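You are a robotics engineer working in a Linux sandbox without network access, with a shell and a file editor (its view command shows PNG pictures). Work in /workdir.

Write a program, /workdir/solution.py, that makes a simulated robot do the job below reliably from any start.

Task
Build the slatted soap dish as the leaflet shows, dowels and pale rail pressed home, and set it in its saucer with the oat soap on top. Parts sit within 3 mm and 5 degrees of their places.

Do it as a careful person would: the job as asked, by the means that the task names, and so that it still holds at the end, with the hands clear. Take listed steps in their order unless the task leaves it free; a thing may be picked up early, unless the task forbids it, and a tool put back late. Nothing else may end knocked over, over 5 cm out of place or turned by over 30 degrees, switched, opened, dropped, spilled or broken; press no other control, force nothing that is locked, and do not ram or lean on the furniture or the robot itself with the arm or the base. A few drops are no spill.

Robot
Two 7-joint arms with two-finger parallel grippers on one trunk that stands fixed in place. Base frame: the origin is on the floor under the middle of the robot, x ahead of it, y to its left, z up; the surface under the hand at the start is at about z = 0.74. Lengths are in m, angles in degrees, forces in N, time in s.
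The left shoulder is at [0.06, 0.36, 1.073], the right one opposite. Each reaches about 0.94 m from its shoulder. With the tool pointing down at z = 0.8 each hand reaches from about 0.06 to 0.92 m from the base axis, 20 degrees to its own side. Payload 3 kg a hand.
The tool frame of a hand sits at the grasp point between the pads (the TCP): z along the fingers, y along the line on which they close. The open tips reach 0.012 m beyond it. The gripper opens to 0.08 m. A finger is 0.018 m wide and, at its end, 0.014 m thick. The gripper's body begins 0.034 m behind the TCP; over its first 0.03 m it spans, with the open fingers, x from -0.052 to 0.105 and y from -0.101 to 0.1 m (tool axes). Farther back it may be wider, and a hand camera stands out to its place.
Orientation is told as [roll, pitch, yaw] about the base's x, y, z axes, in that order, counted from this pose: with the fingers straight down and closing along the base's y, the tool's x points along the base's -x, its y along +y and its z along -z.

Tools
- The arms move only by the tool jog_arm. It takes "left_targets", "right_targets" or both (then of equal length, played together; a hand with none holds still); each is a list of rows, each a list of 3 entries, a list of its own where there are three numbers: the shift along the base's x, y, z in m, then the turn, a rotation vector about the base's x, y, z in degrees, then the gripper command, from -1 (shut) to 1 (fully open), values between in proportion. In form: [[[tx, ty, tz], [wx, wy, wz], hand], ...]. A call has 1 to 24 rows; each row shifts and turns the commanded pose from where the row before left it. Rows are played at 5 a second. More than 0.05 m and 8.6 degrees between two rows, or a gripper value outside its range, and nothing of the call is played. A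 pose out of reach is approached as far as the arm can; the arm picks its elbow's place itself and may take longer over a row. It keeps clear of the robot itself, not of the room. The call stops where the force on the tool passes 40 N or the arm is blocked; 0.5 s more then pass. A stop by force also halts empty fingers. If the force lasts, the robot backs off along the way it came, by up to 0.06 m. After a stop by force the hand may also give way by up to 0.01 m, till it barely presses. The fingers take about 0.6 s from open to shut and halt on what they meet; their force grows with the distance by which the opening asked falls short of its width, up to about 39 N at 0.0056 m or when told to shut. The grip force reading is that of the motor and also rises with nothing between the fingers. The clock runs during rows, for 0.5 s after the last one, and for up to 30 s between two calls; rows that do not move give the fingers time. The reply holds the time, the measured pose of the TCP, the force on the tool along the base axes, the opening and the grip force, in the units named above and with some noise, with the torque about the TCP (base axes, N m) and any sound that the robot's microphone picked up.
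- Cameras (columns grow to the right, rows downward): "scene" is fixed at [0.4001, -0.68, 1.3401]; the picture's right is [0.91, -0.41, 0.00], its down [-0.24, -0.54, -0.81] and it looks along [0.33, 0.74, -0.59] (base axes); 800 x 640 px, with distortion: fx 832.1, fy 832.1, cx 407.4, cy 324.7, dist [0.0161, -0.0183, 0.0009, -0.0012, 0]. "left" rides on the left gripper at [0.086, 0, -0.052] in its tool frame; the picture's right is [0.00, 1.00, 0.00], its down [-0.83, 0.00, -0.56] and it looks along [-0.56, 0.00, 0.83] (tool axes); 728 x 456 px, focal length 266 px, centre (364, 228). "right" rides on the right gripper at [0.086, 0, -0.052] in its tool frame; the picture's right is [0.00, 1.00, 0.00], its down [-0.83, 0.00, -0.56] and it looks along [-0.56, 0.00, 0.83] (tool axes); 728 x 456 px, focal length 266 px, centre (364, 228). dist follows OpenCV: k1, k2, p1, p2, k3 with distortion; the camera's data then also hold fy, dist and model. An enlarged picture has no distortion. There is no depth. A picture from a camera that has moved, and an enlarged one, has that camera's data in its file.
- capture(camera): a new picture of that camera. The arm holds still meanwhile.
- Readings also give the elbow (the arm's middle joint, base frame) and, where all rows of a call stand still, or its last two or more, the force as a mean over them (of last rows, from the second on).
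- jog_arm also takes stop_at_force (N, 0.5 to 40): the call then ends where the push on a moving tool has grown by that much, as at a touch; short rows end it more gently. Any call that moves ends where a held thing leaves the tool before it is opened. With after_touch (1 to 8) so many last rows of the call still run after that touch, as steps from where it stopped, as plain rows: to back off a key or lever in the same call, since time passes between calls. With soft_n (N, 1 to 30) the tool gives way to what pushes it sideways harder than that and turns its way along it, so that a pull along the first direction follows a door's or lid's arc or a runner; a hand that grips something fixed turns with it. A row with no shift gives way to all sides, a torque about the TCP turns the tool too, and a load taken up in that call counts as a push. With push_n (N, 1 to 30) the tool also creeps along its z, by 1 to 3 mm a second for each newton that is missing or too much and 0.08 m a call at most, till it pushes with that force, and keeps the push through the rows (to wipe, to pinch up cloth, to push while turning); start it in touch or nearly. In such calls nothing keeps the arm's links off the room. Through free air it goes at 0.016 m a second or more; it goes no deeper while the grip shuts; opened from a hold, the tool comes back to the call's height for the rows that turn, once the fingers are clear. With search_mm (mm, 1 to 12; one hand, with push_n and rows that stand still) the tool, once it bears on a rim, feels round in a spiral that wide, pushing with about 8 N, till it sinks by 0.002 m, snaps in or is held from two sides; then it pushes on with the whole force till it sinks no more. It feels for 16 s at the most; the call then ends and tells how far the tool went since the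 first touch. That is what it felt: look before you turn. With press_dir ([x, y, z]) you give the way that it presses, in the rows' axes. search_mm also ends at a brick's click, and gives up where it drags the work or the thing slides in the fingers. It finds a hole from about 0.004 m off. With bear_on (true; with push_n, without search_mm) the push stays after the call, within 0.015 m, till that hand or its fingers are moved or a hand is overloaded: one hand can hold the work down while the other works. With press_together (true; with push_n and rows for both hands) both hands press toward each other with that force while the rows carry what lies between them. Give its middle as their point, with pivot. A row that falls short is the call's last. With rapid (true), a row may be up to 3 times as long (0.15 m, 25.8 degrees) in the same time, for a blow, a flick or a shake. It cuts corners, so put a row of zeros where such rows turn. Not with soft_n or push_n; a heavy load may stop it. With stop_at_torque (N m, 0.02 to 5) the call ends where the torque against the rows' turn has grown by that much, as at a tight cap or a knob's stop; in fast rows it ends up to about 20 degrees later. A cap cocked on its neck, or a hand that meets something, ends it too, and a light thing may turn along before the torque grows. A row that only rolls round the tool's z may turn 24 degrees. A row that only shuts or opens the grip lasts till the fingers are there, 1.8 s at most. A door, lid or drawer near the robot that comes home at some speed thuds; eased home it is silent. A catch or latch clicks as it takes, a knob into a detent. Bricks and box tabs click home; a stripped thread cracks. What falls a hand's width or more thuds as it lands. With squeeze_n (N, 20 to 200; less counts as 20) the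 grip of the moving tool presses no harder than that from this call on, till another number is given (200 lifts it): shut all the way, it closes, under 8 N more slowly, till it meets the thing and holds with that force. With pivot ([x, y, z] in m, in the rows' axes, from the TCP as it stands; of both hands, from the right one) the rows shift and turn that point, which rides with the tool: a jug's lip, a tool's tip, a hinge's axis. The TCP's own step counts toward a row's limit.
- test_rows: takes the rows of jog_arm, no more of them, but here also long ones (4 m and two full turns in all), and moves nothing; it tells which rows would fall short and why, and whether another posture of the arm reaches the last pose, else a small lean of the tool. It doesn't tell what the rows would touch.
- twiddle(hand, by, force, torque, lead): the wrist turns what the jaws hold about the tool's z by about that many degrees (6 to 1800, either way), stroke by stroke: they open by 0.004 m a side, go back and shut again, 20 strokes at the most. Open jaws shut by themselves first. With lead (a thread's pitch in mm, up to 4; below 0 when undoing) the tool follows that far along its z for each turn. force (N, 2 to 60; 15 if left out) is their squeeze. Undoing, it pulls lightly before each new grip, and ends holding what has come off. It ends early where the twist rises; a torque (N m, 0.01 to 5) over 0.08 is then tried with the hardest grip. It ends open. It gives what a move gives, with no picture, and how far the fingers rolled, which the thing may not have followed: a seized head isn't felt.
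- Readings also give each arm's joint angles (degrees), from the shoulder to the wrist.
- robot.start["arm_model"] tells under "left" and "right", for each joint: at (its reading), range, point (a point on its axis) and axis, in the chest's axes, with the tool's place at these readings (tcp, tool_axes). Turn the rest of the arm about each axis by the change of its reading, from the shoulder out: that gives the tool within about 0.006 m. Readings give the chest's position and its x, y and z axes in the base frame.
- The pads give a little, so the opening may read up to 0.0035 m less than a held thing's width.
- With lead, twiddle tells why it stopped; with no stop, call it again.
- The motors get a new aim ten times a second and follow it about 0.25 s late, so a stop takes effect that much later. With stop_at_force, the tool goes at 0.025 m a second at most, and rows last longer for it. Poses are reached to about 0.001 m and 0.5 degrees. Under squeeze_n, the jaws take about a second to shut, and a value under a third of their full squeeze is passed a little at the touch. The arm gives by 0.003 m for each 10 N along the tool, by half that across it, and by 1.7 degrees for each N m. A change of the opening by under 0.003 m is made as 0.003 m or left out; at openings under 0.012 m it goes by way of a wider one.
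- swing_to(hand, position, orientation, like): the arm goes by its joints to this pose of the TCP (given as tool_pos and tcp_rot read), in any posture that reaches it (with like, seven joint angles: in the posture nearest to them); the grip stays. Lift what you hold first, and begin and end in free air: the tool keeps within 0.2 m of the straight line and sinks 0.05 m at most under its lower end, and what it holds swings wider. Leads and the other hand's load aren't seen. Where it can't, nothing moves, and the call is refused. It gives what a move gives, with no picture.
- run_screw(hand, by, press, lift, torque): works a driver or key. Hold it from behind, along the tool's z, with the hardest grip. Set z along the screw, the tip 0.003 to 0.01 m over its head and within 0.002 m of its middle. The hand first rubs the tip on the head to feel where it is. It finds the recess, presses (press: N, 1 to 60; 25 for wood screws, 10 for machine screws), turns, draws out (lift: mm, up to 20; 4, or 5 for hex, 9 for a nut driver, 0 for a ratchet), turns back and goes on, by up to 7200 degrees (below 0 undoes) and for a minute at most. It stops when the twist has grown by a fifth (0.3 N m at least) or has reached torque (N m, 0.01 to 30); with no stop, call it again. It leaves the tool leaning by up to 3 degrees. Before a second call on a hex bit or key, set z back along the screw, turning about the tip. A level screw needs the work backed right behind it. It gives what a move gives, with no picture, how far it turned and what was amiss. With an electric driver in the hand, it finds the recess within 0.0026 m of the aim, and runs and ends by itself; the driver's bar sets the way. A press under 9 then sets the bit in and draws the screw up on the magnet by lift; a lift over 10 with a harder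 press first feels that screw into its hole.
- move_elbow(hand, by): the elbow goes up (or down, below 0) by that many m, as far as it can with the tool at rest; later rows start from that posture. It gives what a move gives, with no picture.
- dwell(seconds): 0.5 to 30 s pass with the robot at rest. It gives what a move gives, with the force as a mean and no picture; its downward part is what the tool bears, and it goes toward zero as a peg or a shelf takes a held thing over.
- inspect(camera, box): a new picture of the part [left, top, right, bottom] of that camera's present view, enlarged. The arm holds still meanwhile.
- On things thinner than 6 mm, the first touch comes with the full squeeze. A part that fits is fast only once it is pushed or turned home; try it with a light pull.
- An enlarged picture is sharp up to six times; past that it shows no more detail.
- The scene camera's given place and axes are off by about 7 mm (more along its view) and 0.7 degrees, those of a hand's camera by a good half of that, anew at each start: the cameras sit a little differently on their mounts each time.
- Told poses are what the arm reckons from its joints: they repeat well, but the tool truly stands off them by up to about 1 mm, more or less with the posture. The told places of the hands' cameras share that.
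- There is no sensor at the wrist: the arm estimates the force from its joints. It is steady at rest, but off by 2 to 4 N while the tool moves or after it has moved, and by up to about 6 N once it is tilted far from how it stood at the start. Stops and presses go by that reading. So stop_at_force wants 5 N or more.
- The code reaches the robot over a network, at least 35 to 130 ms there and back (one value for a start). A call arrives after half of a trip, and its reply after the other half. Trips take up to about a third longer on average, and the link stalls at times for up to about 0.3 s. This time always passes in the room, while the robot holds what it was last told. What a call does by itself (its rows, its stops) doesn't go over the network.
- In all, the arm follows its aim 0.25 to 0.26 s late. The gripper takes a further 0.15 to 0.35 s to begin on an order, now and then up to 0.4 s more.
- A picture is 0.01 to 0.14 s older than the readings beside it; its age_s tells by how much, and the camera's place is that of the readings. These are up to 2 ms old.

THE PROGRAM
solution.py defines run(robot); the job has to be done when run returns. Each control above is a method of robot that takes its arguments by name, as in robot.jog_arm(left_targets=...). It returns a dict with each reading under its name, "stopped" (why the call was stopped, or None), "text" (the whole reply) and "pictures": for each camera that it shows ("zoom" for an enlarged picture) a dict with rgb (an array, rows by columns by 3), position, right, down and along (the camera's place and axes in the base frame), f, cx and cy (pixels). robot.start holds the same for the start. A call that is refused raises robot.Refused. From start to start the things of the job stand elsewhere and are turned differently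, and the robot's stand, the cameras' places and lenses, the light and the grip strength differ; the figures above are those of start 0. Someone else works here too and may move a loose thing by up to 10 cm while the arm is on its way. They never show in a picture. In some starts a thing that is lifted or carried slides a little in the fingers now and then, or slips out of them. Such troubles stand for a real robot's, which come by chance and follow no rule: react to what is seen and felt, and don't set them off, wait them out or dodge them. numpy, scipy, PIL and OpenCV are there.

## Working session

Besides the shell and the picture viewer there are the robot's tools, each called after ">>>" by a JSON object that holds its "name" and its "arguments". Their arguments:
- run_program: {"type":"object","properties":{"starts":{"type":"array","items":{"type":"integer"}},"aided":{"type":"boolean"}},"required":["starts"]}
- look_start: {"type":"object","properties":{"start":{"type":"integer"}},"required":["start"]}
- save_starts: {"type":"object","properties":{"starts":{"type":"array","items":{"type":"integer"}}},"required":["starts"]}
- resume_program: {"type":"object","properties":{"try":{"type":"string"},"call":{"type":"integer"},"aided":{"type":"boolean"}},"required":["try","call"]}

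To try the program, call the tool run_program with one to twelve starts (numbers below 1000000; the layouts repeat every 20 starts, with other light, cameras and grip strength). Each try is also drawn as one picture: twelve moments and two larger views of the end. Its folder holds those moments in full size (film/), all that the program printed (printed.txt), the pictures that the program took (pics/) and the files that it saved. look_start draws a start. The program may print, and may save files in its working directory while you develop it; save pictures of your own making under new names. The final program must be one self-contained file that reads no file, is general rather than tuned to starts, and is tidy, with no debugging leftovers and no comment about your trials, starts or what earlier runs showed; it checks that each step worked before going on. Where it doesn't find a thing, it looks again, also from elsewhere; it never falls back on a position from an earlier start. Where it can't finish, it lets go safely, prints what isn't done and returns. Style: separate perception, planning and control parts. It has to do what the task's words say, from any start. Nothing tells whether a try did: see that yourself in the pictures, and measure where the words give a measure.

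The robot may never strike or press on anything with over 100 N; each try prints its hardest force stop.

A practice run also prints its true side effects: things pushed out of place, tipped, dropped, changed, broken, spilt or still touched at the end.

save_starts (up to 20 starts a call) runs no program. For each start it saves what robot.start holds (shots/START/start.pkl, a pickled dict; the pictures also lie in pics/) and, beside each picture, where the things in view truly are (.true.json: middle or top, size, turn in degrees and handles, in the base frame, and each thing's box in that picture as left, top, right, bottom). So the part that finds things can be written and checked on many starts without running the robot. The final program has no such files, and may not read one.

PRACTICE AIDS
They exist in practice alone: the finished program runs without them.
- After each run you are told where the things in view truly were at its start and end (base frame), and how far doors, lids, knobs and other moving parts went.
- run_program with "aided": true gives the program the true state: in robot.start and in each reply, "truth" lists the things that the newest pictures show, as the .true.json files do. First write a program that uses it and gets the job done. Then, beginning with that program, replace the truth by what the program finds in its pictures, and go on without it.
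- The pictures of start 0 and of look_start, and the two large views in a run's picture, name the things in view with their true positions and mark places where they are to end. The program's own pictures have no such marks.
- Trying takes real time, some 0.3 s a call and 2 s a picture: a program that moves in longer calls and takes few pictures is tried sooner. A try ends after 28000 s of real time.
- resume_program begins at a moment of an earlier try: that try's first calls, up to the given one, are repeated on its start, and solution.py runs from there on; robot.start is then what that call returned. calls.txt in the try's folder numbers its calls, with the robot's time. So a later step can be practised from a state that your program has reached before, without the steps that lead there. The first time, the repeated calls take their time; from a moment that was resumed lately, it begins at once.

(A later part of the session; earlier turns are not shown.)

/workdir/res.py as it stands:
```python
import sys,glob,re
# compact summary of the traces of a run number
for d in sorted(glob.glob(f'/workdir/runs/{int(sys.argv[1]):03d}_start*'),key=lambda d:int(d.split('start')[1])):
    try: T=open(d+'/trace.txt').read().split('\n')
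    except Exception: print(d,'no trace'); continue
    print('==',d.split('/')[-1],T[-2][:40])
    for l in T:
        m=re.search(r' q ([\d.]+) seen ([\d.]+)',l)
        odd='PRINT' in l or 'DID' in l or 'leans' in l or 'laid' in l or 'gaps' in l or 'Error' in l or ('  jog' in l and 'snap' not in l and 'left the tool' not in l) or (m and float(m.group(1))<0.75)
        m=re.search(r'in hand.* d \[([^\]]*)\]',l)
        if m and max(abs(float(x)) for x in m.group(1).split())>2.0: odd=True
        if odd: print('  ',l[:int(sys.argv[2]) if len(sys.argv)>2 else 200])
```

```bash
cd /workdir && python3 res.py 18 200
```

```text
== 018_start1 [380 670s] cpu 73.842389325
   [62 135s]   DID move_aside ['pale rail']
   [241 366s]   leans [ 0.6 -0.1 -0.1 -0.1  0.4 -0. ] [0.3 0.1 0.  0.1 0.1 0.1] [1. 1. 1. 1. 1. 1.]
   [272 415s]   gaps [0.1 0.1] 0.99
   [296 461s]   locate saucer v 42 [ 0.6783 -0.0312  0.7465] 10.0 d [-0.1  0.5  0. ] q 0.66 seen 0.44
   [296 461s]   locate saucer v 42 [ 0.6783 -0.0312  0.7465] 10.1 d [-0.1  0.5  0.1] q 0.64 seen 0.44
   [298 463s]   locate saucer v 43 [ 0.6783 -0.0302  0.7465] 10.2 d [0.  0.9 0.2] q 0.73 seen 0.43
   [298 463s]   locate saucer v 43 [ 0.6783 -0.0303  0.7465] 10.3 d [0.  0.9 0.3] q 0.6 seen 0.41
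   [314 484s]   jog left [0.672  0.0063 1.0716] op 0.0292 F [-1.2, 0.4, 1.1]  ['left hand out of reach, approached as far as the arm can: row 8 (row 8: joint 1 at its end (1 is at the shoulder); short by
   [315 485s] PRINT lay the dish in the saucer: the left hand stopped short: out of reach
   [316 486s]   jog left [0.6724 0.008  1.0761] op 0.0292 F [-0.5, -1.5, -1.2]  ['left hand out of reach, approached as far as the arm can: row 2 (row 2: joint 1 at its end (1 is at the shoulder); short 
   [317 487s] PRINT lay the soap on the dish: the left hand stopped short: out of reach
   [326 502s]   DID look_again []
   [333 532s]   locate dark rail v 48 [0.6741 0.0055 0.7555] 10.2 d [ 1.  -1.   0.1] q 0.45 seen 4.06
   [333 532s]   locate dark rail v 48 [0.6741 0.0055 0.7555] 10.1 d [ 1.  -1.   0.1] q 0.46 seen 4.06
   [333 532s] PRINT lay the dish in the saucer: the dark rail is not where it was
   [342 549s]   DID look_again []
   [346 570s]   locate dark rail v 53 [0.674  0.0057 0.7555] 10.2 d [ 0.8 -0.8 -0.3] q 0.46 seen 4.09
   [346 570s]   locate dark rail v 53 [0.674  0.0057 0.7555] 10.2 d [ 0.8 -0.8 -0.3] q 0.46 seen 4.09
   [346 570s] PRINT lay the dish in the saucer: the dark rail is not where it was
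   [357 594s]   DID look_again []
   [363 623s]   locate dark rail v 58 [0.6741 0.0058 0.7555] 10.2 d [ 0.8 -0.9  0.2] q 0.48 seen 4.05
   [363 623s]   locate dark rail v 58 [0.6741 0.0058 0.7555] 10.2 d [ 0.8 -0.9  0.2] q 0.48 seen 4.05
   [363 623s] PRINT lay the dish in the saucer: the dark rail is not where it was
   [373 641s]   DID look_again []
   [377 662s]   locate dark rail v 63 [0.6745 0.0058 0.7555] -169.8 d [ 1.3 -0.8 -0.4] q 0.46 seen 4.07
   [377 662s]   locate dark rail v 63 [0.6745 0.0058 0.7555] -169.8 d [ 1.3 -0.8 -0.4] q 0.47 seen 4.07
   [377 662s] PRINT lay the dish in the saucer: the dark rail is not where it was
   [380 670s] PRINT Not done from this step on: lay the dish in the saucer.
== 018_start2 [189 465s] cpu 49.268053058999996
   [40 96s] PRINT get ready: there is no way to get at the pale rail
   [51 120s]   DID look_again []
   [68 164s] PRINT get ready: there is no way to get at the pale rail
   [78 182s]   DID look_again []
   [99 242s] PRINT get ready: there is no way to get at the pale rail
   [110 266s]   DID look_again []
   [127 309s] PRINT get ready: there is no way to get at the pale rail
   [137 328s]   DID look_again []
   [158 387s] PRINT get ready: there is no way to get at the pale rail
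   [169 411s]   DID look_again []
   [186 455s] PRINT get ready: there is no way to get at the pale rail
   [189 465s] PRINT Not done from this step on: get ready.
== 018_start3 [392 658s] cpu 83.1267674
   [201 289s]   in hand dowel v 30 [-0.2 -0.1 42.1] d [-0.1  0.6 18.5  0.1 -0.3  0. ] q 1.0 seen 0.78
   [238 330s]   DID press_dowel [0, (0.0, 0.0)]
   [242 337s]   leans [ 0.8  0.3  0.3 -0.  -0.4 -0.2] [-0.1 -0.2 -0.1 -0.3 -0.3 -0.1] [0.9 1.  1.  1.  1.  1. ]
   [254 360s]   in hand pale rail v 36 [ 0.5 -0.1 11.3] d [ 0.3  0.3  3.6  0.  -0.1 -0.1] q 1.0 seen 0.84
   [286 400s]   gaps [ 0.1 -0.1] 0.99
   [314 451s]   locate saucer v 44 [ 0.676  -0.0111  0.7465] 88.2 d [ 0.1 -0.1  0. ] q 0.7 seen 0.71
   [314 451s]   locate saucer v 44 [ 0.676  -0.0111  0.7465] 88.2 d [ 0.1 -0.1  0. ] q 0.69 seen 0.71
   [329 471s]   locate saucer v 45 [ 0.6759 -0.0106  0.7465] 88.1 d [-0.2  0.5 -0. ] q 0.7 seen 0.91
   [329 471s]   locate saucer v 45 [ 0.6759 -0.0106  0.7465] 88.1 d [-0.2  0.5 -0. ] q 0.7 seen 0.91
   [329 471s]   laid [0.0002 0.4548] [ 0.2667 11.0248]
   [329 471s] PRINT lay the soap on the dish: there is no way to get at the soap
   [340 494s]   DID look_again []
   [340 494s] PRINT lay the soap on the dish: there is no way to get at the soap
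   [352 529s]   DID look_again []
   [352 529s] PRINT lay the soap on the dish: there is no way to get at the soap
   [363 564s]   DID look_again []
   [363 564s] PRINT lay the soap on the dish: there is no way to get at the soap
   [376 602s]   DID look_again []
   [376 602s] PRINT lay the soap on the dish: there is no way to get at the soap
   [388 638s]   DID look_again []
   [388 638s] PRINT lay the soap on the dish: there is no way to get at the soap
   [392 658s] PRINT Not done from this step on: lay the soap on the dish.
== 018_start5 [876 1249s] cpu 62.824830349
   [225 338s]   leans [-0.9  0.1  0.   0.  -0.   0.1] [-0.4  0.  -0.2  0.1 -0.1 -0.1] [1. 1. 1. 1. 1. 1.]
   [241 360s]   DID press_dowel [np.int64(0), array([-0.0009, -0.0003])]
   [245 367s]   leans [-0.4  0.  -0.   0.   0.   0.2] [-0.1  0.  -0.1  0.1  0.  -0.1] [1. 1. 1. 1. 1. 1.]
   [283 431s]   gaps [0.3 0.1] 1.0
   [332 506s]   laid [0.001  0.3335] [ 0.2076 18.6796]
   [344 523s]   in hand soap v 46 [-0.1 -0.2 18.8] d [-0.2 -0.1  7.2 -0.  -0.9  0.1] q 0.96 seen 0.85
   [365 549s]   locate soap v 49 [ 0.5836 -0.0516  0.775 ] 38.9 d [-4.1  2.3  0.3] q 0.45 seen 1.0
   [365 549s]   locate soap v 49 [ 0.5851 -0.0501  0.775 ] 38.6 d [-2.6  3.9  0. ] q 0.56 seen 1.0
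   [365 549s]   laid [0.0011 0.3231] [0.0042 0.1798]
   [392 585s]   locate soap v 53 [ 0.5888 -0.0516  0.775 ] 39.3 d [0.9 1.5 0.3] q 0.46 seen 1.0
   [392 585s]   locate soap v 53 [ 0.5866 -0.0489  0.775 ] 38.9 d [-1.3  4.2 -0. ] q 0.6 seen 1.0
   [392 585s]   laid [0.0011 0.2927] [0.0048 0.1252]
   [418 620s]   locate soap v 57 [ 0.5858 -0.0499  0.775 ] 38.7 d [-2.3  3.7  0.1] q 0.56 seen 1.0
   [418 620s]   locate soap v 57 [ 0.5858 -0.0499  0.775 ] 38.7 d [-2.3  3.7  0.1] q 0.56 seen 1.0
   [418 620s]   laid [0.0011 0.3397] [0.004  0.1149]
   [447 659s]   locate soap v 61 [ 0.5857 -0.0499  0.775 ] 39.2 d [-2.   3.3 -0.2] q 0.53 seen 1.0
   [447 659s]   locate soap v 61 [ 0.5855 -0.0498  0.775 ] 39.0 d [-2.2  3.4 -0.4] q 0.5 seen 1.0
   [447 659s]   laid [0.0011 0.3233] [0.0041 0.3445]
   [477 698s]   locate soap v 65 [ 0.5857 -0.0496  0.775 ] 38.6 d [-1.9  3.6 -0. ] q 0.59 seen 1.0
   [477 698s]   locate soap v 65 [ 0.5857 -0.0495  0.775 ] 38.6 d [-1.9  3.7 -0. ] q 0.59 seen 1.0
   [477 698s]   laid [0.001  0.3974] [0.0043 0.1749]
   [511 742s]   locate soap v 69 [ 0.5852 -0.0501  0.775 ] 38.6 d [-3.2  3.9  0.1] q 0.55 seen 1.0
   [511 742s]   locate soap v 69 [ 0.5851 -0.0501  0.775 ] 38.8 d [-3.3  4.   0.3] q 0.55 seen 1.0
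   [511 742s]   laid [0.001  0.3566] [0.0041 0.2053]
   [515 749s]   locate soap v 70 [ 0.5863 -0.0519  0.775 ] 38.6 d [ 1.1 -1.8  0.1] q 0.34 seen 1.0
   [524 760s]   in hand soap v 72 [ 0.  -0.4 17.9] d [-0.1 -0.2  6.2  0.1 -0.6  0.1] q 0.95 seen 0.86
   [543 784s]   locate soap v 75 [ 0.5858 -0.0496  0.775 ] 39.4 d [-2.   3.1 -0.2] q 0.55 seen 1.0
   [543 784s]   locate soap v 75 [ 0.5858 -0.0496  0.775 ] 39.6 d [-2.1  3.1  0.1] q 0.6 seen 1.0
   [543 784s]   laid [0.0011 0.334 ] [0.0043 0.5903]
   [569 820s]   locate soap v 79 [ 0.5858 -0.0497  0.775 ] 39.5 d [-2.3  3.2  0.3] q 0.63 seen 1.0
   [569 820s]   locate soap v 79 [ 0.5858 -0.0496  0.775 ] 39.3 d [-2.4  3.3  0.1] q 0.56 seen 1.0
   [569 820s]   laid [0.0011 0.3562] [0.0043 0.6857]
   [601 861s]   locate soap v 83 [ 0.5863 -0.0492  0.775 ] 39.0 d [-2.7  3.9  0.1] q 0.57 seen 1.0
   [601 861s]   locate soap v 83 [ 0.5862 -0.0491  0.775 ] 39.0 d [-2.9  4.   0.1] q 0.54 seen 1.0
   [601 861s]   laid [0.0011 0.3203] [0.0047 0.2268]
   [612 876s]   in hand soap v 85 [ 0.5 -0.  14.9] d [ 0.3  0.1  3.4  0.1 -0.5  0.2] q 0.97 seen 0.85
   [633 903s]   locate soap v 88 [ 0.5858 -0.0498  0.775 ] 38.8 d [-2.2  3.4  0.1] q 0.54 seen 1.0
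   [633 903s]   locate soap v 88 [ 0.5857 -0.0497  0.775 ] 38.8 d [-2.3  3.5  0.1] q 0.5 seen 1.0
   [633 903s]   laid [0.0011 0.3371] [0.0043 0.0336]
   [664 943s]   locate soap v 92 [ 0.5855 -0.0501  0.775 ] 38.5 d [-2.2  3.2 -0. ] q 0.51 seen 1.0
   [664 943s]   locate soap v 92 [ 0.5855 -0.05    0.775 ] 38.5 d [-2.2  3.2 -0. ] q 0.51 seen 1.0
   [664 943s]   laid [0.0012 0.3356] [0.0043 0.3649]
   [697 985s]   locate soap v 96 [ 0.5855 -0.0499  0.775 ] 38.8 d [-2.4  3.3 -0.1] q 0.58 seen 1.0
   [697 985s]   locate soap v 96 [ 0.5855 -0.0499  0.775 ] 38.8 d [-2.4  3.3 -0.1] q 0.59 seen 1.0
   [697 985s]   laid [0.0012 0.3523] [0.0043 0.0092]
   [727 1026s]   locate soap v 100 [ 0.5864 -0.0501  0.775 ] 38.8 d [-2.4  3.7  0.5] q 0.56 seen 1.0
   [727 1026s]   locate soap v 100 [ 0.5862 -0.0501  0.775 ] 39.0 d [-2.5  3.7  0.7] q 0.59 seen 1.0
   [727 1026s]   laid [0.0012 0.3179] [0.0038 0.0524]
   [752 1060s]   locate soap v 104 [ 0.5853 -0.0501  0.775 ] 38.9 d [-2.6  3.2 -0.1] q 0.67 seen 1.0
   [752 1060s]   locate soap v 104 [ 0.5853 -0.05    0.775 ] 38.8 d [-2.6  3.3 -0.3] q 0.61 seen 1.0
   [752 1060s]   laid [0.0012 0.2901] [0.0041 0.0857]
   [786 1104s]   locate soap v 108 [ 0.5856 -0.0499  0.775 ] 38.6 d [-2.7  4.   0.1] q 0.52 seen 1.0
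   [786 1104s]   locate soap v 108 [ 0.5856 -0.0498  0.775 ] 38.7 d [-2.8  4.1  0.2] q 0.5 seen 1.0
   [786 1104s]   laid [0.0013 0.3296] [0.0043 0.2313]
   [811 1139s]   locate soap v 112 [ 0.5855 -0.0498  0.775 ] 38.5 d [-2.6  3.7  0.1] q 0.54 seen 1.0
   [811 1139s]   locate soap v 112 [ 0.5855 -0.0498  0.775 ] 38.5 d [-2.7  3.7  0.1] q 0.54 seen 1.0
   [811 1139s]   laid [0.0013 0.3355] [0.0043 0.2542]
   [836 1174s]   locate soap v 116 [ 0.5862 -0.0496  0.775 ] 38.9 d [-2.5  3.4  0.4] q 0.61 seen 1.0
   [836 1174s]   locate soap v 116 [ 0.5862 -0.0496  0.775 ] 38.9 d [-2.5  3.4  0.4] q 0.6 seen 1.0
   [836 1174s]   laid [0.0013 0.3139] [0.0043 0.0628]
   [861 1208s]   locate soap v 120 [ 0.5856 -0.0494  0.775 ] 38.7 d [-3.2  4.  -0. ] q 0.49 seen 1.0
   [861 1208s]   locate soap v 120 [ 0.5856 -0.0494  0.775 ] 38.7 d [-3.2  4.  -0. ] q 0.5 seen 1.0
   [861 1208s] PRINT lay the soap on the dish: the soap is not where it was
   [872 1229s]   DID look_again []
   [876 1249s] PRINT The dish is built and lies in its saucer with the soap.
```

```bash
cd /workdir && wc -l src/*.py && cat src/a_geometry.py src/b_view.py
```

```text
  198 src/a_geometry.py
  229 src/b_view.py
  191 src/c_find.py
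  229 src/d_plan.py
  160 src/e_control.py
  568 src/f_job.py
 1575 total
"""Build the slatted soap dish, set it in its saucer and lay the soap on top.

The dish is built upright on the table: six dowels go into the dark rail and the pale rail is
pressed on. One hand lifts it, the other takes it over, lays it flat in the saucer, and the soap
follows. The file has five parts: geometry, perception, planning, control and the job itself.
Lengths are in metres, angles in degrees, forces in newtons; a pose is a 4 x 4 matrix.
"""
import itertools
from dataclasses import dataclass

import cv2
import numpy as np
from scipy import ndimage
from scipy.optimize import least_squares, minimize
from scipy.spatial import ConvexHull, cKDTree
from scipy.spatial.transform import Rotation

# ======================================================================================
# Geometry: poses, the kit and the hand
# ======================================================================================

TABLE = 0.74
RAIL = np.array([0.127, 0.025, 0.015])      # x along the row of holes, z along the holes
SOAP = np.array([0.080, 0.050, 0.026])
SAUCER = np.array([0.148, 0.126, 0.013])
BLOCK = np.array([0.116, 0.076, 0.024])
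SIZES = {"dark rail": RAIL, "pale rail": RAIL, "soap": SOAP, "saucer": SAUCER, "block": BLOCK}
DOWEL_RADIUS, DOWEL_LENGTH = 0.005, 0.076
HOLES = (np.arange(6) - 2.5) * 0.0195       # along a rail, from its middle
HOLE_DEPTH = 0.009
RAIL_SPACING = DOWEL_LENGTH - 2 * HOLE_DEPTH + RAIL[2]    # middle to middle, pressed home
BLOCK_SLOTS = [(x, y) for x in (-0.04, 0.0, 0.04) for y in (-0.02, 0.02)]
SLOT_FLOOR = 0.005
SAUCER_FLOOR = 0.0045
FINGERTIP = 0.012                           # how far the tips reach beyond the TCP
FINGERS_DOWN = np.diag([-1.0, 1.0, -1.0, 1.0])


def shift(x=0.0, y=0.0, z=0.0):
    pose = np.eye(4)
    pose[:3, 3] = x, y, z
    return pose


def turn(x=0.0, y=0.0, z=0.0):
    """The pose turned by this rotation vector."""
    pose = np.eye(4)
    pose[:3, :3] = Rotation.from_rotvec([x, y, z], degrees=True).as_matrix()
    return pose


def down(x, y, z, yaw):
    """A tool pose with the fingers straight down; at yaw 0 its camera looks away from the robot."""
    return shift(x, y, z) @ turn(z=yaw) @ FINGERS_DOWN


def inverse(pose):
    result = np.eye(4)
    result[:3, :3] = pose[:3, :3].T
    result[:3, 3] = -pose[:3, :3].T @ pose[:3, 3]
    return result


def apply(pose, points):
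    return np.asarray(points) @ pose[:3, :3].T + pose[:3, 3]


def place(pose):
    return pose[:3, 3].copy()


def heading(vector):
    return np.degrees(np.arctan2(vector[1], vector[0]))


def wrap(angle, period=360.0):
    return (angle + period / 2) % period - period / 2


def rotation_between(first, second):
    """Rotation vector, in base axes, that takes the first pose's axes to the second's."""
    return Rotation.from_matrix(second[:3, :3] @ first[:3, :3].T).as_rotvec(degrees=True)


def distance(first, second):
    return float(np.linalg.norm(place(first) - place(second)))


def nudged(pose, step):
    """The pose shifted by step[:3] and turned about its origin by step[3:], in base axes."""
    return shift(*(place(pose) + step[:3])) @ turn(*step[3:6]) @ shift(*-place(pose)) @ pose


class Solid:
    """A convex piece of a thing, with the name of its colour."""

    def __init__(self, corners, colour=None):
        self.corners = np.asarray(corners, float)
        self.colour = colour
        self.planes = np.unique(ConvexHull(self.corners).equations.round(7), axis=0)
        spans = [np.linspace(low, high, int((high - low) / 0.005) + 2)
                 for low, high in zip(self.corners.min(axis=0), self.corners.max(axis=0))]
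        grid = box_corners(*spans)
        self.skin = grid[np.abs(self.gap(grid)) < 0.002]

    def gap(self, points):
        """Roughly how far each point, given in the solid's frame, lies outside it."""
        return (points @ self.planes[:, :3].T + self.planes[:, 3]).max(axis=1)

    def hides(self, eye, points, margin=0.0):
        """Which of the points the solid, grown by the margin, hides from the eye."""
        start = self.planes[:, :3] @ eye + self.planes[:, 3] - margin
        slope = (points - eye) @ self.planes[:, :3].T
        slope[np.abs(slope) < 1e-12] = 1e-12
        crossing = -start / slope
        enter = np.where(slope < 0, crossing, 0.0).max(axis=1)
        leave = np.where(slope > 0, crossing, 1.0).min(axis=1)
        return np.maximum(enter, 0.0) < np.minimum(leave, 1.0)


def box_corners(xs, ys, zs):
    return np.array(list(itertools.product(xs, ys, zs)), float)


def bevelled_box(size, bevel, colour):
    signs = box_corners((-1, 1), (-1, 1), (-1, 1))
    return Solid(np.vstack([signs * (size / 2 - bevel * (1 - axis)) for axis in np.eye(3)]), colour)


def rounded_prism(half_x, half_y, profile, colour, steps=7):
    """Rings of (corner radius, height) about the corners of a rectangle."""
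    corners = []
    for quarter, (sx, sy) in enumerate(((1, 1), (-1, 1), (-1, -1), (1, -1))):
        for angle in np.radians(90 * quarter + np.linspace(0, 90, steps)):
            corners += [(sx * half_x + r * np.cos(angle), sy * half_y + r * np.sin(angle), z)
                        for r, z in profile]
    return Solid(np.unique(np.round(corners, 7), axis=0), colour)


SOLIDS = {
    "dark rail": bevelled_box(RAIL, 0.0004, "dark"),
    "pale rail": bevelled_box(RAIL, 0.0004, "pale"),
    "soap": bevelled_box(SOAP, 0.002, "soap"),
    "block": bevelled_box(BLOCK, 0.0004, "grey"),
    "dowel": rounded_prism(0, 0, [(0.004, -0.038), (0.005, -0.037), (0.005, 0.037), (0.004, 0.038)],
                           "dowel"),
    "saucer": rounded_prism(0.065, 0.054, [(0.007, -0.005), (0.009, -0.002), (0.009, 0.0045),
                                           (0.0075, 0.0065)], "teal"),
}

FINGER = [
    Solid(box_corners((-0.009, 0.009), (0.0, 0.014), (-0.008, FINGERTIP))),
    Solid(np.vstack([box_corners((-0.010, 0.010), (0.007, 0.016), (-0.006,)),
                     box_corners((-0.011, 0.011), (0.013, 0.028), (-0.036,))])),
]


class Thing:
    """A part and whatever has been fitted to it, as solids with their poses in the part's frame."""

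    def __init__(self, name, pose):
        self.name, self.pose = name, pose
        self.fitted = {}

    def pieces(self, pose=None):
        pose = self.pose if pose is None else pose
        return [(SOLIDS[self.name], pose)] + [(solid, pose @ seat) for solid, seat in self.fitted.values()]

    def skin(self, pose=None):
        return np.vstack([apply(own, solid.skin) for solid, own in self.pieces(pose)])


def laid_down(thing, pose, floor=TABLE):
    """The pose in which a thing rests on the floor with the same side up as in the given pose."""
    axis = np.abs(pose[2, :3]).argmax()
    swing, _ = Rotation.align_vectors([[0, 0, 1]], [pose[:3, axis] * np.sign(pose[2, axis])])
    level = nudged(pose, [0, 0, 0, *swing.as_rotvec(degrees=True)])
    lowest = min(apply(own, solid.corners)[:, 2].min() for solid, own in thing.pieces(level))
    return shift(z=floor - lowest) @ level


def dowel_seat(hole):
    """Where a dowel that is home in this hole stands in the dark rail's frame."""
    return shift(HOLES[hole], 0, RAIL_SPACING / 2)


def slot_seat(slot):
    """Where a dowel in this slot stands in the block's frame."""
    return shift(*BLOCK_SLOTS[slot], SLOT_FLOOR + (DOWEL_LENGTH - BLOCK[2]) / 2)


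HALF_TURNS = [np.eye(4), turn(z=180)]
PALE_SEAT = shift(z=RAIL_SPACING)
DISH_TURNS = [half @ flip for half in HALF_TURNS for flip in (np.eye(4), PALE_SEAT @ turn(x=180))]
DISH_SEATS = [shift(0, -RAIL_SPACING / 2, SAUCER_FLOOR + (RAIL[1] - SAUCER[2]) / 2) @ turn(x=-90) @ way
              for way in DISH_TURNS]                                        # in the saucer's frame
SOAP_SEATS = [way @ shift(0, -DOWEL_RADIUS - SOAP[2] / 2, RAIL_SPACING / 2) @ turn(x=90)
              for way in DISH_TURNS]                                        # in the dark rail's frame


# ======================================================================================
# Perception: pictures, outline fits and the calibration of the hand cameras
# ======================================================================================

# Colour as log ratios to the table's colour: red/green, blue/green and brightness; then spreads.
COLOURS = {
    "dark": ((0.30, -0.21, -1.15), (0.11, 0.11, 0.45)),
    "pale": ((0.14, -0.31, -0.20), (0.05, 0.09, 0.35)),
    "soap": ((0.32, -0.35, -0.25), (0.09, 0.11, 0.30)),
    "dowel": ((0.30, -0.47, -0.65), (0.08, 0.13, 0.40)),
    "teal": ((-0.31, 0.02, -0.30), (0.07, 0.06, 0.40)),
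    "grey": ((-0.02, 0.04, -1.15), (0.07, 0.08, 0.30)),
    "table": ((0.00, 0.00, -0.05), (0.05, 0.06, 0.25)),
}
STRESS_TINT = np.array([[0.5, 4.0, 0.0], [0.5, -4.0, -4.0], [0.5, 0.0, 4.0]], np.float32)


def finger_pieces(tool, opening):
    """Both fingers as (solid, pose) pairs."""
    return [(solid, tool @ turn(z=side) @ shift(y=opening / 2)) for side in (0, 180) for solid in FINGER]


class View:
    """A picture, the pose of its camera and the fingers that stand in front of it."""

    def __init__(self, picture, tool, opening, mount, white=None):
        axes = np.column_stack([picture[key] for key in ("right", "down", "along")])
        self.told = shift(*picture["position"])
        self.told[:3, :3] = Rotation.from_matrix(axes).as_matrix()
        self.focal = float(picture["f"])
        self.centre = np.array([picture["cx"], picture["cy"]]) - 0.5
        self.rgb = cv2.GaussianBlur(np.asarray(picture["rgb"], np.float32), (0, 0), 0.7) + 2.0
        self.tool, self.opening, self.mount = tool, opening, mount
        self.fingers = finger_pieces(tool, opening)
        self.blind = self.silhouette(self.fingers, int(0.06 * self.focal)).astype(np.float32)
        self.white = self._table_colour(white)
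        self._likeness = {}

    def camera(self, mount=None):
        mount = self.mount if mount is None else mount
        return self.told @ shift(*mount[:3]) @ turn(*mount[3:])

    def project(self, points, mount=None):
        local = apply(inverse(self.camera(mount)), points)
        return local[..., :2] / np.maximum(local[..., 2:], 1e-3) * self.focal + self.centre

    def rays(self, pixels):
        flat = (np.asarray(pixels, float) - self.centre) / self.focal
        rays = np.column_stack([flat, np.ones(len(flat))]) @ self.camera()[:3, :3].T
        return rays / np.linalg.norm(rays, axis=1, keepdims=True)

    def inside(self, pixels, border=1.0):
        """Which pixels lie in the picture and above the gripper's body at its lower edge."""
        rows, columns = self.rgb.shape[:2]
        lowest = min(rows - 1, self.centre[1] + 0.77 * self.focal)
        u, v = pixels[..., 0], pixels[..., 1]
        return (u >= border) & (u <= columns - 1 - border) & (v >= border) & (v <= lowest - border)

    def silhouette(self, pieces, margin):
        """A mask of the pixels that the pieces cover, grown by the margin in pixels."""
        mask = np.zeros(self.rgb.shape[:2], np.uint8)
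        for solid, pose in pieces:
            corners = apply(pose, solid.corners)
            if apply(inverse(self.camera()), corners)[:, 2].min() > 0.005:
                hull = cv2.convexHull(np.clip(self.project(corners), -2e4, 2e4).astype(np.float32))
                cv2.fillConvexPoly(mask, np.round(hull).astype(np.int32), 1)
        return cv2.dilate(mask, np.ones((2 * margin + 1, 2 * margin + 1), np.uint8))

    def _table_colour(self, known):
        """The colour of the bare table, taken from the bright and nearly grey pixels."""
        pixels = self.rgb[::4, ::4][self.blind[::4, ::4] == 0]
        tint = np.log(pixels[:, [0, 2]] / pixels[:, [1]])
        middle, reach = (np.array([0.03, -0.07]), 0.2) if known is None else (
            np.log(known[[0, 2]] / known[1]), 0.08)
        plain = (np.linalg.norm(tint - middle, axis=1) < reach) & (
            pixels[:, 1] > 0.55 * np.percentile(pixels[:, 1], 95))
        if plain.mean() < 0.1 and known is not None:
            return known
        return np.median(pixels[plain] if plain.any() else pixels, axis=0)

    def tones(self, rgb):
        logs = np.log(rgb / self.white)
        return np.stack([logs[..., 0] - logs[..., 1], logs[..., 2] - logs[..., 1], logs[..., 1]], axis=-1)

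    def likeness(self, colour):
        """For each pixel, from 0 to 1, how well it matches that colour and no other much better."""
        if not self._likeness:
            tones = self.tones(self.rgb)
            misfits = {name: (((tones - np.float32(mean)) / np.float32(spread)) ** 2).sum(axis=-1)
                       for name, (mean, spread) in COLOURS.items()}
            costs = {name: misfits[name] + 2 * float(np.log(spread).sum()) for name, (_, spread) in COLOURS.items()}
            least = np.min(list(costs.values()), axis=0)
            self._likeness = {name: np.clip((14 - misfits[name]) / 8, 0, 1)
                              * np.clip((7 + least - costs[name]) / 4, 0, 1) for name in COLOURS}
        return self._likeness[colour]


def sample(image, pixels):
    """The image's values at a two-dimensional array of (column, row) places."""
    pixels = np.clip(pixels, -10, 1e4).astype(np.float32)
    return cv2.remap(image, pixels[..., 0], pixels[..., 1], cv2.INTER_LINEAR, borderMode=cv2.BORDER_REPLICATE)


def outline(view, solid, pose, count=140):
    """Points on a solid's outline as seen in the view (own frame), with their outward normals."""
    corners = apply(pose, solid.corners)
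    if apply(inverse(view.camera()), corners)[:, 2].min() < 0.01:
        return np.zeros((0, 3)), np.zeros((0, 2))
    pixels = view.project(corners)
    ring = ConvexHull(pixels).vertices
    following = np.roll(ring, -1)
    sides = pixels[following] - pixels[ring]
    lengths = np.linalg.norm(sides, axis=1)
    shares = np.sqrt(lengths) * np.minimum(1.0, lengths / 2.0)
    ends = np.cumsum(shares)
    marks = (np.arange(count) + 0.5) / count * ends[-1]
    side = np.searchsorted(ends, marks)
    along = (0.1 + 0.8 * (1 - (ends[side] - marks) / shares[side]))[:, None]
    points = solid.corners[ring[side]] * (1 - along) + solid.corners[following[side]] * along
    return points, np.column_stack([sides[side, 1], -sides[side, 0]]) / lengths[side, None]


def in_sight(view, points, colour, others):
    """Which outline points are neither hidden nor seen against something of the same colour."""
    eye = place(view.camera())
    free = view.inside(view.project(points), 3.0)
    for solid, pose in view.fingers + others:
        back = inverse(pose)
        own_eye, own_points = apply(back, eye), apply(back, points)
        if solid.colour == colour:
            own_points = own_eye + 3 * (own_points - own_eye)
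        if solid.colour is None or solid.colour == colour:
            free &= ~solid.hides(own_eye, own_points, 0.0012)
        else:
            free &= ~solid.hides(own_eye, own_points + 0.03 * (own_eye - own_points), 0.0006)
    return free


def find_edges(view, pixels, normals, reach, colour):
    """Offsets along the normals at which the colour ends, and which of them are clear edges."""
    steps = np.arange(-np.ceil(reach) - 4, np.ceil(reach) + 4.1, 0.5)
    grid = pixels[:, None] + steps[None, :, None] * normals[:, None]
    tangents = np.column_stack([-normals[:, 1], normals[:, 0]])[:, None]
    profile = np.mean([sample(view.rgb, grid + k * tangents) for k in (-1.2, 0.0, 1.2)], axis=0)
    mean, spread = COLOURS[colour]
    misfit = np.linalg.norm((view.tones(profile) - mean) / spread, axis=-1)
    within, beyond = np.roll(misfit, 5, axis=1), np.roll(misfit, -5, axis=1)
    ending = np.clip((5.0 - within) / 2.5, 0, 1) * np.clip((beyond - within) / 2.5, 0, 1)
    slope = ndimage.gaussian_filter1d(profile / view.white, 1.0, axis=1, order=1) @ STRESS_TINT
    change = np.linalg.norm(slope, axis=-1) / (profile / view.white).mean(axis=(1, 2))[:, None]
    peak = (change >= np.roll(change, 1, axis=1)) & (change >= np.roll(change, -1, axis=1))
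    score = ending * np.sqrt(change) * peak * (np.abs(steps) <= reach)
    best = (score * (1 - 0.4 * np.abs(steps) / reach)).argmax(axis=1).clip(1, len(steps) - 2)
    rows = np.arange(len(pixels))
    before, at, after = (change[rows, best + k] for k in (-1, 0, 1))
    offsets = steps[best] + 0.25 * (before - after) / np.minimum(before - 2 * at + after, -1e-9)
    clear = (score[rows, best] > 0) & (ending[rows, best] > 0.2) & (at > 0.008)
    return offsets, clear & view.inside(pixels + offsets[:, None] * normals, 2.0)


@dataclass
class Fit:
    """Fitted values, and for each piece how much of its outline was in sight and what share of that matched."""
    values: np.ndarray
    support: np.ndarray
    seen: np.ndarray

    @property
    def quality(self):
        return float((self.support * self.seen).sum() / max(self.seen.sum(), 1e-9))


def fit_outlines(views, model, prior, reaches, others=(), mount=lambda values: None):
    """Find the values for which model(values, view), a list of (solid, pose), matches the views.

    The values start at zero and are held there by the prior, a spread for each. Edges are sought
    within each of the reaches in turn. With mount, the camera's seat is taken from the values too.
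    One more value is fitted along with them: the pixels by which blur swells all outlines.
    """
    prior = np.append(prior, 0.5)
    values = np.zeros(len(prior))

    def gather(reach):
        terms = []
        for view in views:
            if mount(values) is not None:
                view.mount = mount(values)
            pieces = model(values, view)
            for index, (solid, pose) in enumerate(pieces):
                points, normals = outline(view, solid, pose)
                if len(points):
                    rest = pieces[:index] + pieces[index + 1:] + list(others)
                    free = in_sight(view, apply(pose, points), solid.colour, rest)
                    points, normals = points[free], normals[free]
                if len(points):
                    world = apply(pose, points)
                    size = apply(inverse(view.camera()), world)[:, 2].mean() / view.focal
                    pixels = view.project(world)
                    offsets, clear = find_edges(view, pixels, normals, max(reach / size, 2.0), solid.colour)
                    targets = pixels + offsets[:, None] * normals
                    noise = np.hypot(0.25, 0.00008 / size)
                    terms.append((view, index, points[clear], normals[clear], targets[clear], noise, len(points)))
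        return terms

    def misses(guess, terms):
        poses = {id(view): model(guess, view) for view in views}
        return [(((view.project(apply(poses[id(view)][index][1], points), mount(guess)) - targets) * normals)
                 .sum(axis=1) + guess[-1]) / noise for view, index, points, normals, targets, noise, _ in terms]

    terms = []
    for reach in reaches:
        terms = gather(reach)
        if not terms:
            break
        width = max(1.5, reach / 0.0006)

        def residuals(scaled):
            errors = np.concatenate(misses(scaled * prior, terms))
            robust = np.sign(errors) * width * np.sqrt(np.log1p((errors / width) ** 2))
            return np.concatenate([robust / 3.0, scaled])

        values = least_squares(residuals, values / prior, x_scale="jac", max_nfev=12).x * prior
    good, seen = np.zeros((2, len(model(values, views[0]))))
    for term, errors in zip(terms, misses(values, terms)):
        good[term[1]] += np.count_nonzero(np.abs(errors) < 3.0)
        seen[term[1]] += term[6]
    return Fit(values[:-1], good / np.maximum(seen, 1), seen / 140)
```

```bash
cd /workdir && cat src/c_find.py
```

```text
# ======================================================================================
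# Perception: finding the parts, the leaflet and the clutter on the table
# ======================================================================================

CELL = 0.002
MAP = np.mgrid[0.26:0.90:CELL, -0.62:0.46:CELL].transpose(1, 2, 0)


def at_height(cells, height):
    return np.dstack([cells, np.full(cells.shape[:2], TABLE + height)])


def seen_at(view, image, points):
    """The image's values where a grid of points appears in the view; NaN where it is not seen."""
    pixels = view.project(points)
    return np.where(view.inside(pixels) & (sample(view.blind, pixels) == 0), sample(image, pixels), np.nan)


def mean_of_seen(layers):
    return (np.nansum(layers, axis=0) / np.maximum(np.isfinite(layers).sum(axis=0), 1)).astype(np.float32)


def footprints(views, colour, heights):
    """How well each cell of the map shows the colour at all of these heights."""
    return mean_of_seen([np.min([seen_at(view, view.likeness(colour), at_height(MAP, height))
                                 for height in heights], axis=0) for view in views])


def find_table(views):
    """For each cell of the map, how far it lies inside the table's near and left edges."""
    plain = footprints(views, "table", [0.0]) > 0.5
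    near = int(np.argmax(plain[:, :int(0.7 / CELL)].mean(axis=1) > 0.5))
    left = np.flatnonzero(plain[near:near + int(0.08 / CELL)].mean(axis=0) > 0.6).max(initial=0)
    return np.minimum(MAP[..., 0] - MAP[near, 0, 0], MAP[0, left, 1] - MAP[..., 1])


def rectangles(image, length, width, allowed):
    """The best few places (score, x, y, yaw) for a bright rectangle with a dark band around it."""
    band = 0.010
    span = int(np.hypot(length / 2 + band, width / 2 + band) / CELL) + 1
    x, y = np.mgrid[-span:span + 1, -span:span + 1] * CELL
    best, best_yaw = np.full(image.shape, -1.0, np.float32), np.zeros(image.shape)
    for yaw in range(-90, 90, 4):
        c, s = np.cos(np.radians(yaw)), np.sin(np.radians(yaw))
        outside = np.maximum(np.abs(c * x + s * y) - length / 2, np.abs(c * y - s * x) - width / 2)
        inner, ring = outside < -0.001, (outside > 0.003) & (outside < band)
        score = cv2.filter2D(image, -1, (inner / inner.sum() - ring / ring.sum()).astype(np.float32))
        best_yaw[score > best] = yaw
        best = np.maximum(best, score)
    best[~allowed] = -1.0
    for _ in range(3):
        cell = np.unravel_index(best.argmax(), best.shape)
        yield float(best[cell]), *MAP[cell], best_yaw[cell]
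        best[np.linalg.norm(MAP - MAP[cell], axis=-1) < length / 2] = -1.0


def candidates(views, colour, size, table):
    """Rough poses at which a box of this colour and size may lie on the table, the likeliest first."""
    image = footprints(views, colour, (0.15 * size[2], size[2])) * (table > 0)
    allowed = (table > 0.005) & (MAP[..., 1] > MAP[0, 0, 1] + 0.1)
    return [shift(x, y, TABLE + size[2] / 2) @ turn(z=yaw)
            for score, x, y, yaw in rectangles(image, size[0], size[1], allowed) if score > 0.2]


def slid(pose, values):
    """The pose shifted along the table and turned about the vertical."""
    return nudged(pose, [values[0], values[1], 0.0, 0.0, 0.0, values[2]])


def locate(views, thing, guess, others, slack=0.003):
    """Fit a thing that rests near the guessed pose. Gives its pose and the fit."""
    fit = fit_outlines(views, lambda values, view: thing.pieces(slid(guess, values)), [slack, slack, 700 * slack],
                       (1.5 * slack, 0.002, 0.001), others)
    return slid(guess, fit.values), fit


def search(views, thing, table, others, likely=()):
    """Look for a thing at the likely poses and all over the table. Gives its pose, or None."""
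    colour, size = SOLIDS[thing.name].colour, SIZES[thing.name]
    guesses = list(likely) + [pose @ half for pose in candidates(views, colour, size, table) for half in HALF_TURNS
                              if thing.fitted or (pose @ half)[:3, 0] @ thing.pose[:3, 0] >= 0]
    if "pale rail" in thing.fitted:
        guesses += [pose @ turn(x=side) for pose in candidates(views, colour, size[[0, 2, 1]], table)
                    for side in (90, -90)]
    pose, fit = max((locate(views, thing, guess, others, 0.005) for guess in guesses), default=(None, None),
                    key=lambda result: result[1].quality * min(1.0, result[1].seen.sum()))
    return pose if fit and fit.quality > 0.45 else None


def locate_in_hand(view, thing, held, others):
    """Fit a held thing, which may have slid or tipped between the fingers. Gives its pose in the tool."""
    def attempt(guess, prior, reach):
        def pose(values):
            return shift(*values[:3]) @ turn(*values[3:6]) @ guess

        fit = fit_outlines([view], lambda values, _: thing.pieces(view.tool @ pose(values)), prior,
                           (reach, 0.0012, 0.0007), others)
        return pose(fit.values), fit

    firm = attempt(held, [0.0008, 0.0008, 0.0003, 0.1, 0.4, 0.3], 0.003)
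    if firm[1].quality > 0.93:
        return firm
    loose = max((attempt(turn(y=tip) @ shift(z=sag) @ held, [0.001, 0.001, 0.004, 0.2, 4.0, 0.3], 0.005)
                 for sag in (0, 0.007, 0.014) for tip in (0, -8, 8, -16, 16)), key=lambda result: result[1].quality)
    return loose if loose[1].quality > firm[1].quality + 0.06 else firm


def calibrate(views, things, shift_spread, turn_spread):
    """Fit how the camera sits on its hand, together with the poses of the things in its views."""
    start = views[0].mount.copy()

    def poses(values):
        return [slid(thing.pose, values[6 + 3 * index:]) for index, thing in enumerate(things)]

    fit = fit_outlines(views, lambda values, _: [(SOLIDS[t.name], pose) for t, pose in zip(things, poses(values))],
                       [shift_spread] * 3 + [turn_spread] * 3 + [0.004, 0.004, 2.0] * len(things),
                       (max(2 * shift_spread, 0.005), 0.004, 0.002, 0.001), mount=lambda values: start + values[:6])
    for view in views:
        view.mount = start + fit.values[:6]
    return fit


def dowels_in_block(views, block):
    """The dowels that stand in the block's slots."""
    standing = [Thing("dowel", block.pose @ slot_seat(slot)) for slot in range(len(BLOCK_SLOTS))]
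    found = []
    for dowel in standing:
        others = block.pieces() + [other.pieces()[0] for other in standing if other is not dowel]
        pose, fit = locate(views, dowel, dowel.pose, others, 0.0015)
        if fit.quality > 0.35:
            found.append(Thing("dowel", pose))
    return found


def dowel_leans(view, frame, others):
    """For each dowel of the frame, how far its top stands off along and across the rail."""
    def model(values, _):
        return [(SOLIDS["dowel"], frame.pose @ shift(x + values[3 * hole]) @ turn(*values[3 * hole + 1:][:2])
                 @ shift(z=RAIL_SPACING / 2)) for hole, x in enumerate(HOLES)]

    fit = fit_outlines([view], model, [0.0005, 1.5, 1.5] * len(HOLES), (0.005, 0.002, 0.001),
                       frame.pieces()[:1] + others)
    tops = np.array([place(inverse(frame.pose) @ pose @ shift(z=DOWEL_LENGTH / 2))
                     for _, pose in model(fit.values, view)])
    return tops[:, :2] - np.outer(HOLES, [1, 0]), fit


def pale_gaps(view, frame, others):
    """How far the pale rail stands proud of its seat over the first and the last dowel."""
    solid, seat = frame.fitted["pale rail"]

    def model(values, _):
        return [(solid, frame.pose @ seat @ shift(values[0], 0, values[1]) @ turn(y=values[2]))]

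    fit = fit_outlines([view], model, [0.001, 0.004, 3.0], (0.008, 0.003, 0.001), frame.pieces()[:-1] + others)
    return fit.values[1] - np.radians(fit.values[2]) * HOLES[[0, -1]], fit


def leaflet_points(foot, yaw, lean, across, up):
    """A grid on the leaning leaflet whose lower edge crosses y = 0 at x = foot."""
    grid = np.stack(np.meshgrid(up, across, [0.0], indexing="ij"), axis=-1)[:, :, 0]
    return apply(shift(foot, 0, TABLE) @ turn(z=yaw) @ turn(y=-lean), grid)


def find_leaflet(views, known):
    """The foot and the yaw of the plane on which the views agree about the leaflet's teal drawings."""
    inks = [cv2.GaussianBlur(view.likeness("teal") * (1 - view.silhouette(known, 2)), (0, 0), 1.5) for view in views]

    def agreement(guess):
        points = leaflet_points(*guess, np.arange(-0.45, 0.35, 0.008), np.arange(0.03, 0.30, 0.008))
        layers = np.array([seen_at(view, ink, points) for view, ink in zip(views, inks)])
        count, mean = np.isfinite(layers).sum(axis=0), mean_of_seen(layers)
        return float((mean ** 3 * (count > 1)).sum())

    rough = np.array(max(itertools.product(np.arange(0.64, 0.95, 0.015), range(-15, 16, 5), [55.0]), key=agreement))
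    simplex = np.vstack([rough, rough + np.diag([0.01, 3.0, 3.0])])
    return minimize(lambda guess: -agreement(guess), rough, method="Nelder-Mead",
                    options={"initial_simplex": simplex, "maxfev": 120}).x


def find_clutter(views, known, table, foot, yaw):
    """Points on whatever else stands on the table, taken to rise steeply from its footprint's edge."""
    bare = mean_of_seen([seen_at(view, np.maximum(view.likeness("table"), view.silhouette(known, 2)),
                                 at_height(MAP, 0.004)) for view in views])
    before_leaflet = (MAP - [foot, 0]) @ turn(z=yaw)[:2, 0] < 0
    covered = ndimage.binary_opening((bare < 0.3) & (table > 0.008) & before_leaflet, iterations=2)
    inset = ndimage.distance_transform_edt(ndimage.binary_fill_holes(covered))[::2, ::2] * CELL
    tops = TABLE + np.minimum(0.025 + 3.5 * inset, 0.08)
    return np.column_stack([MAP[::2, ::2][inset > 0], tops[inset > 0]])
```

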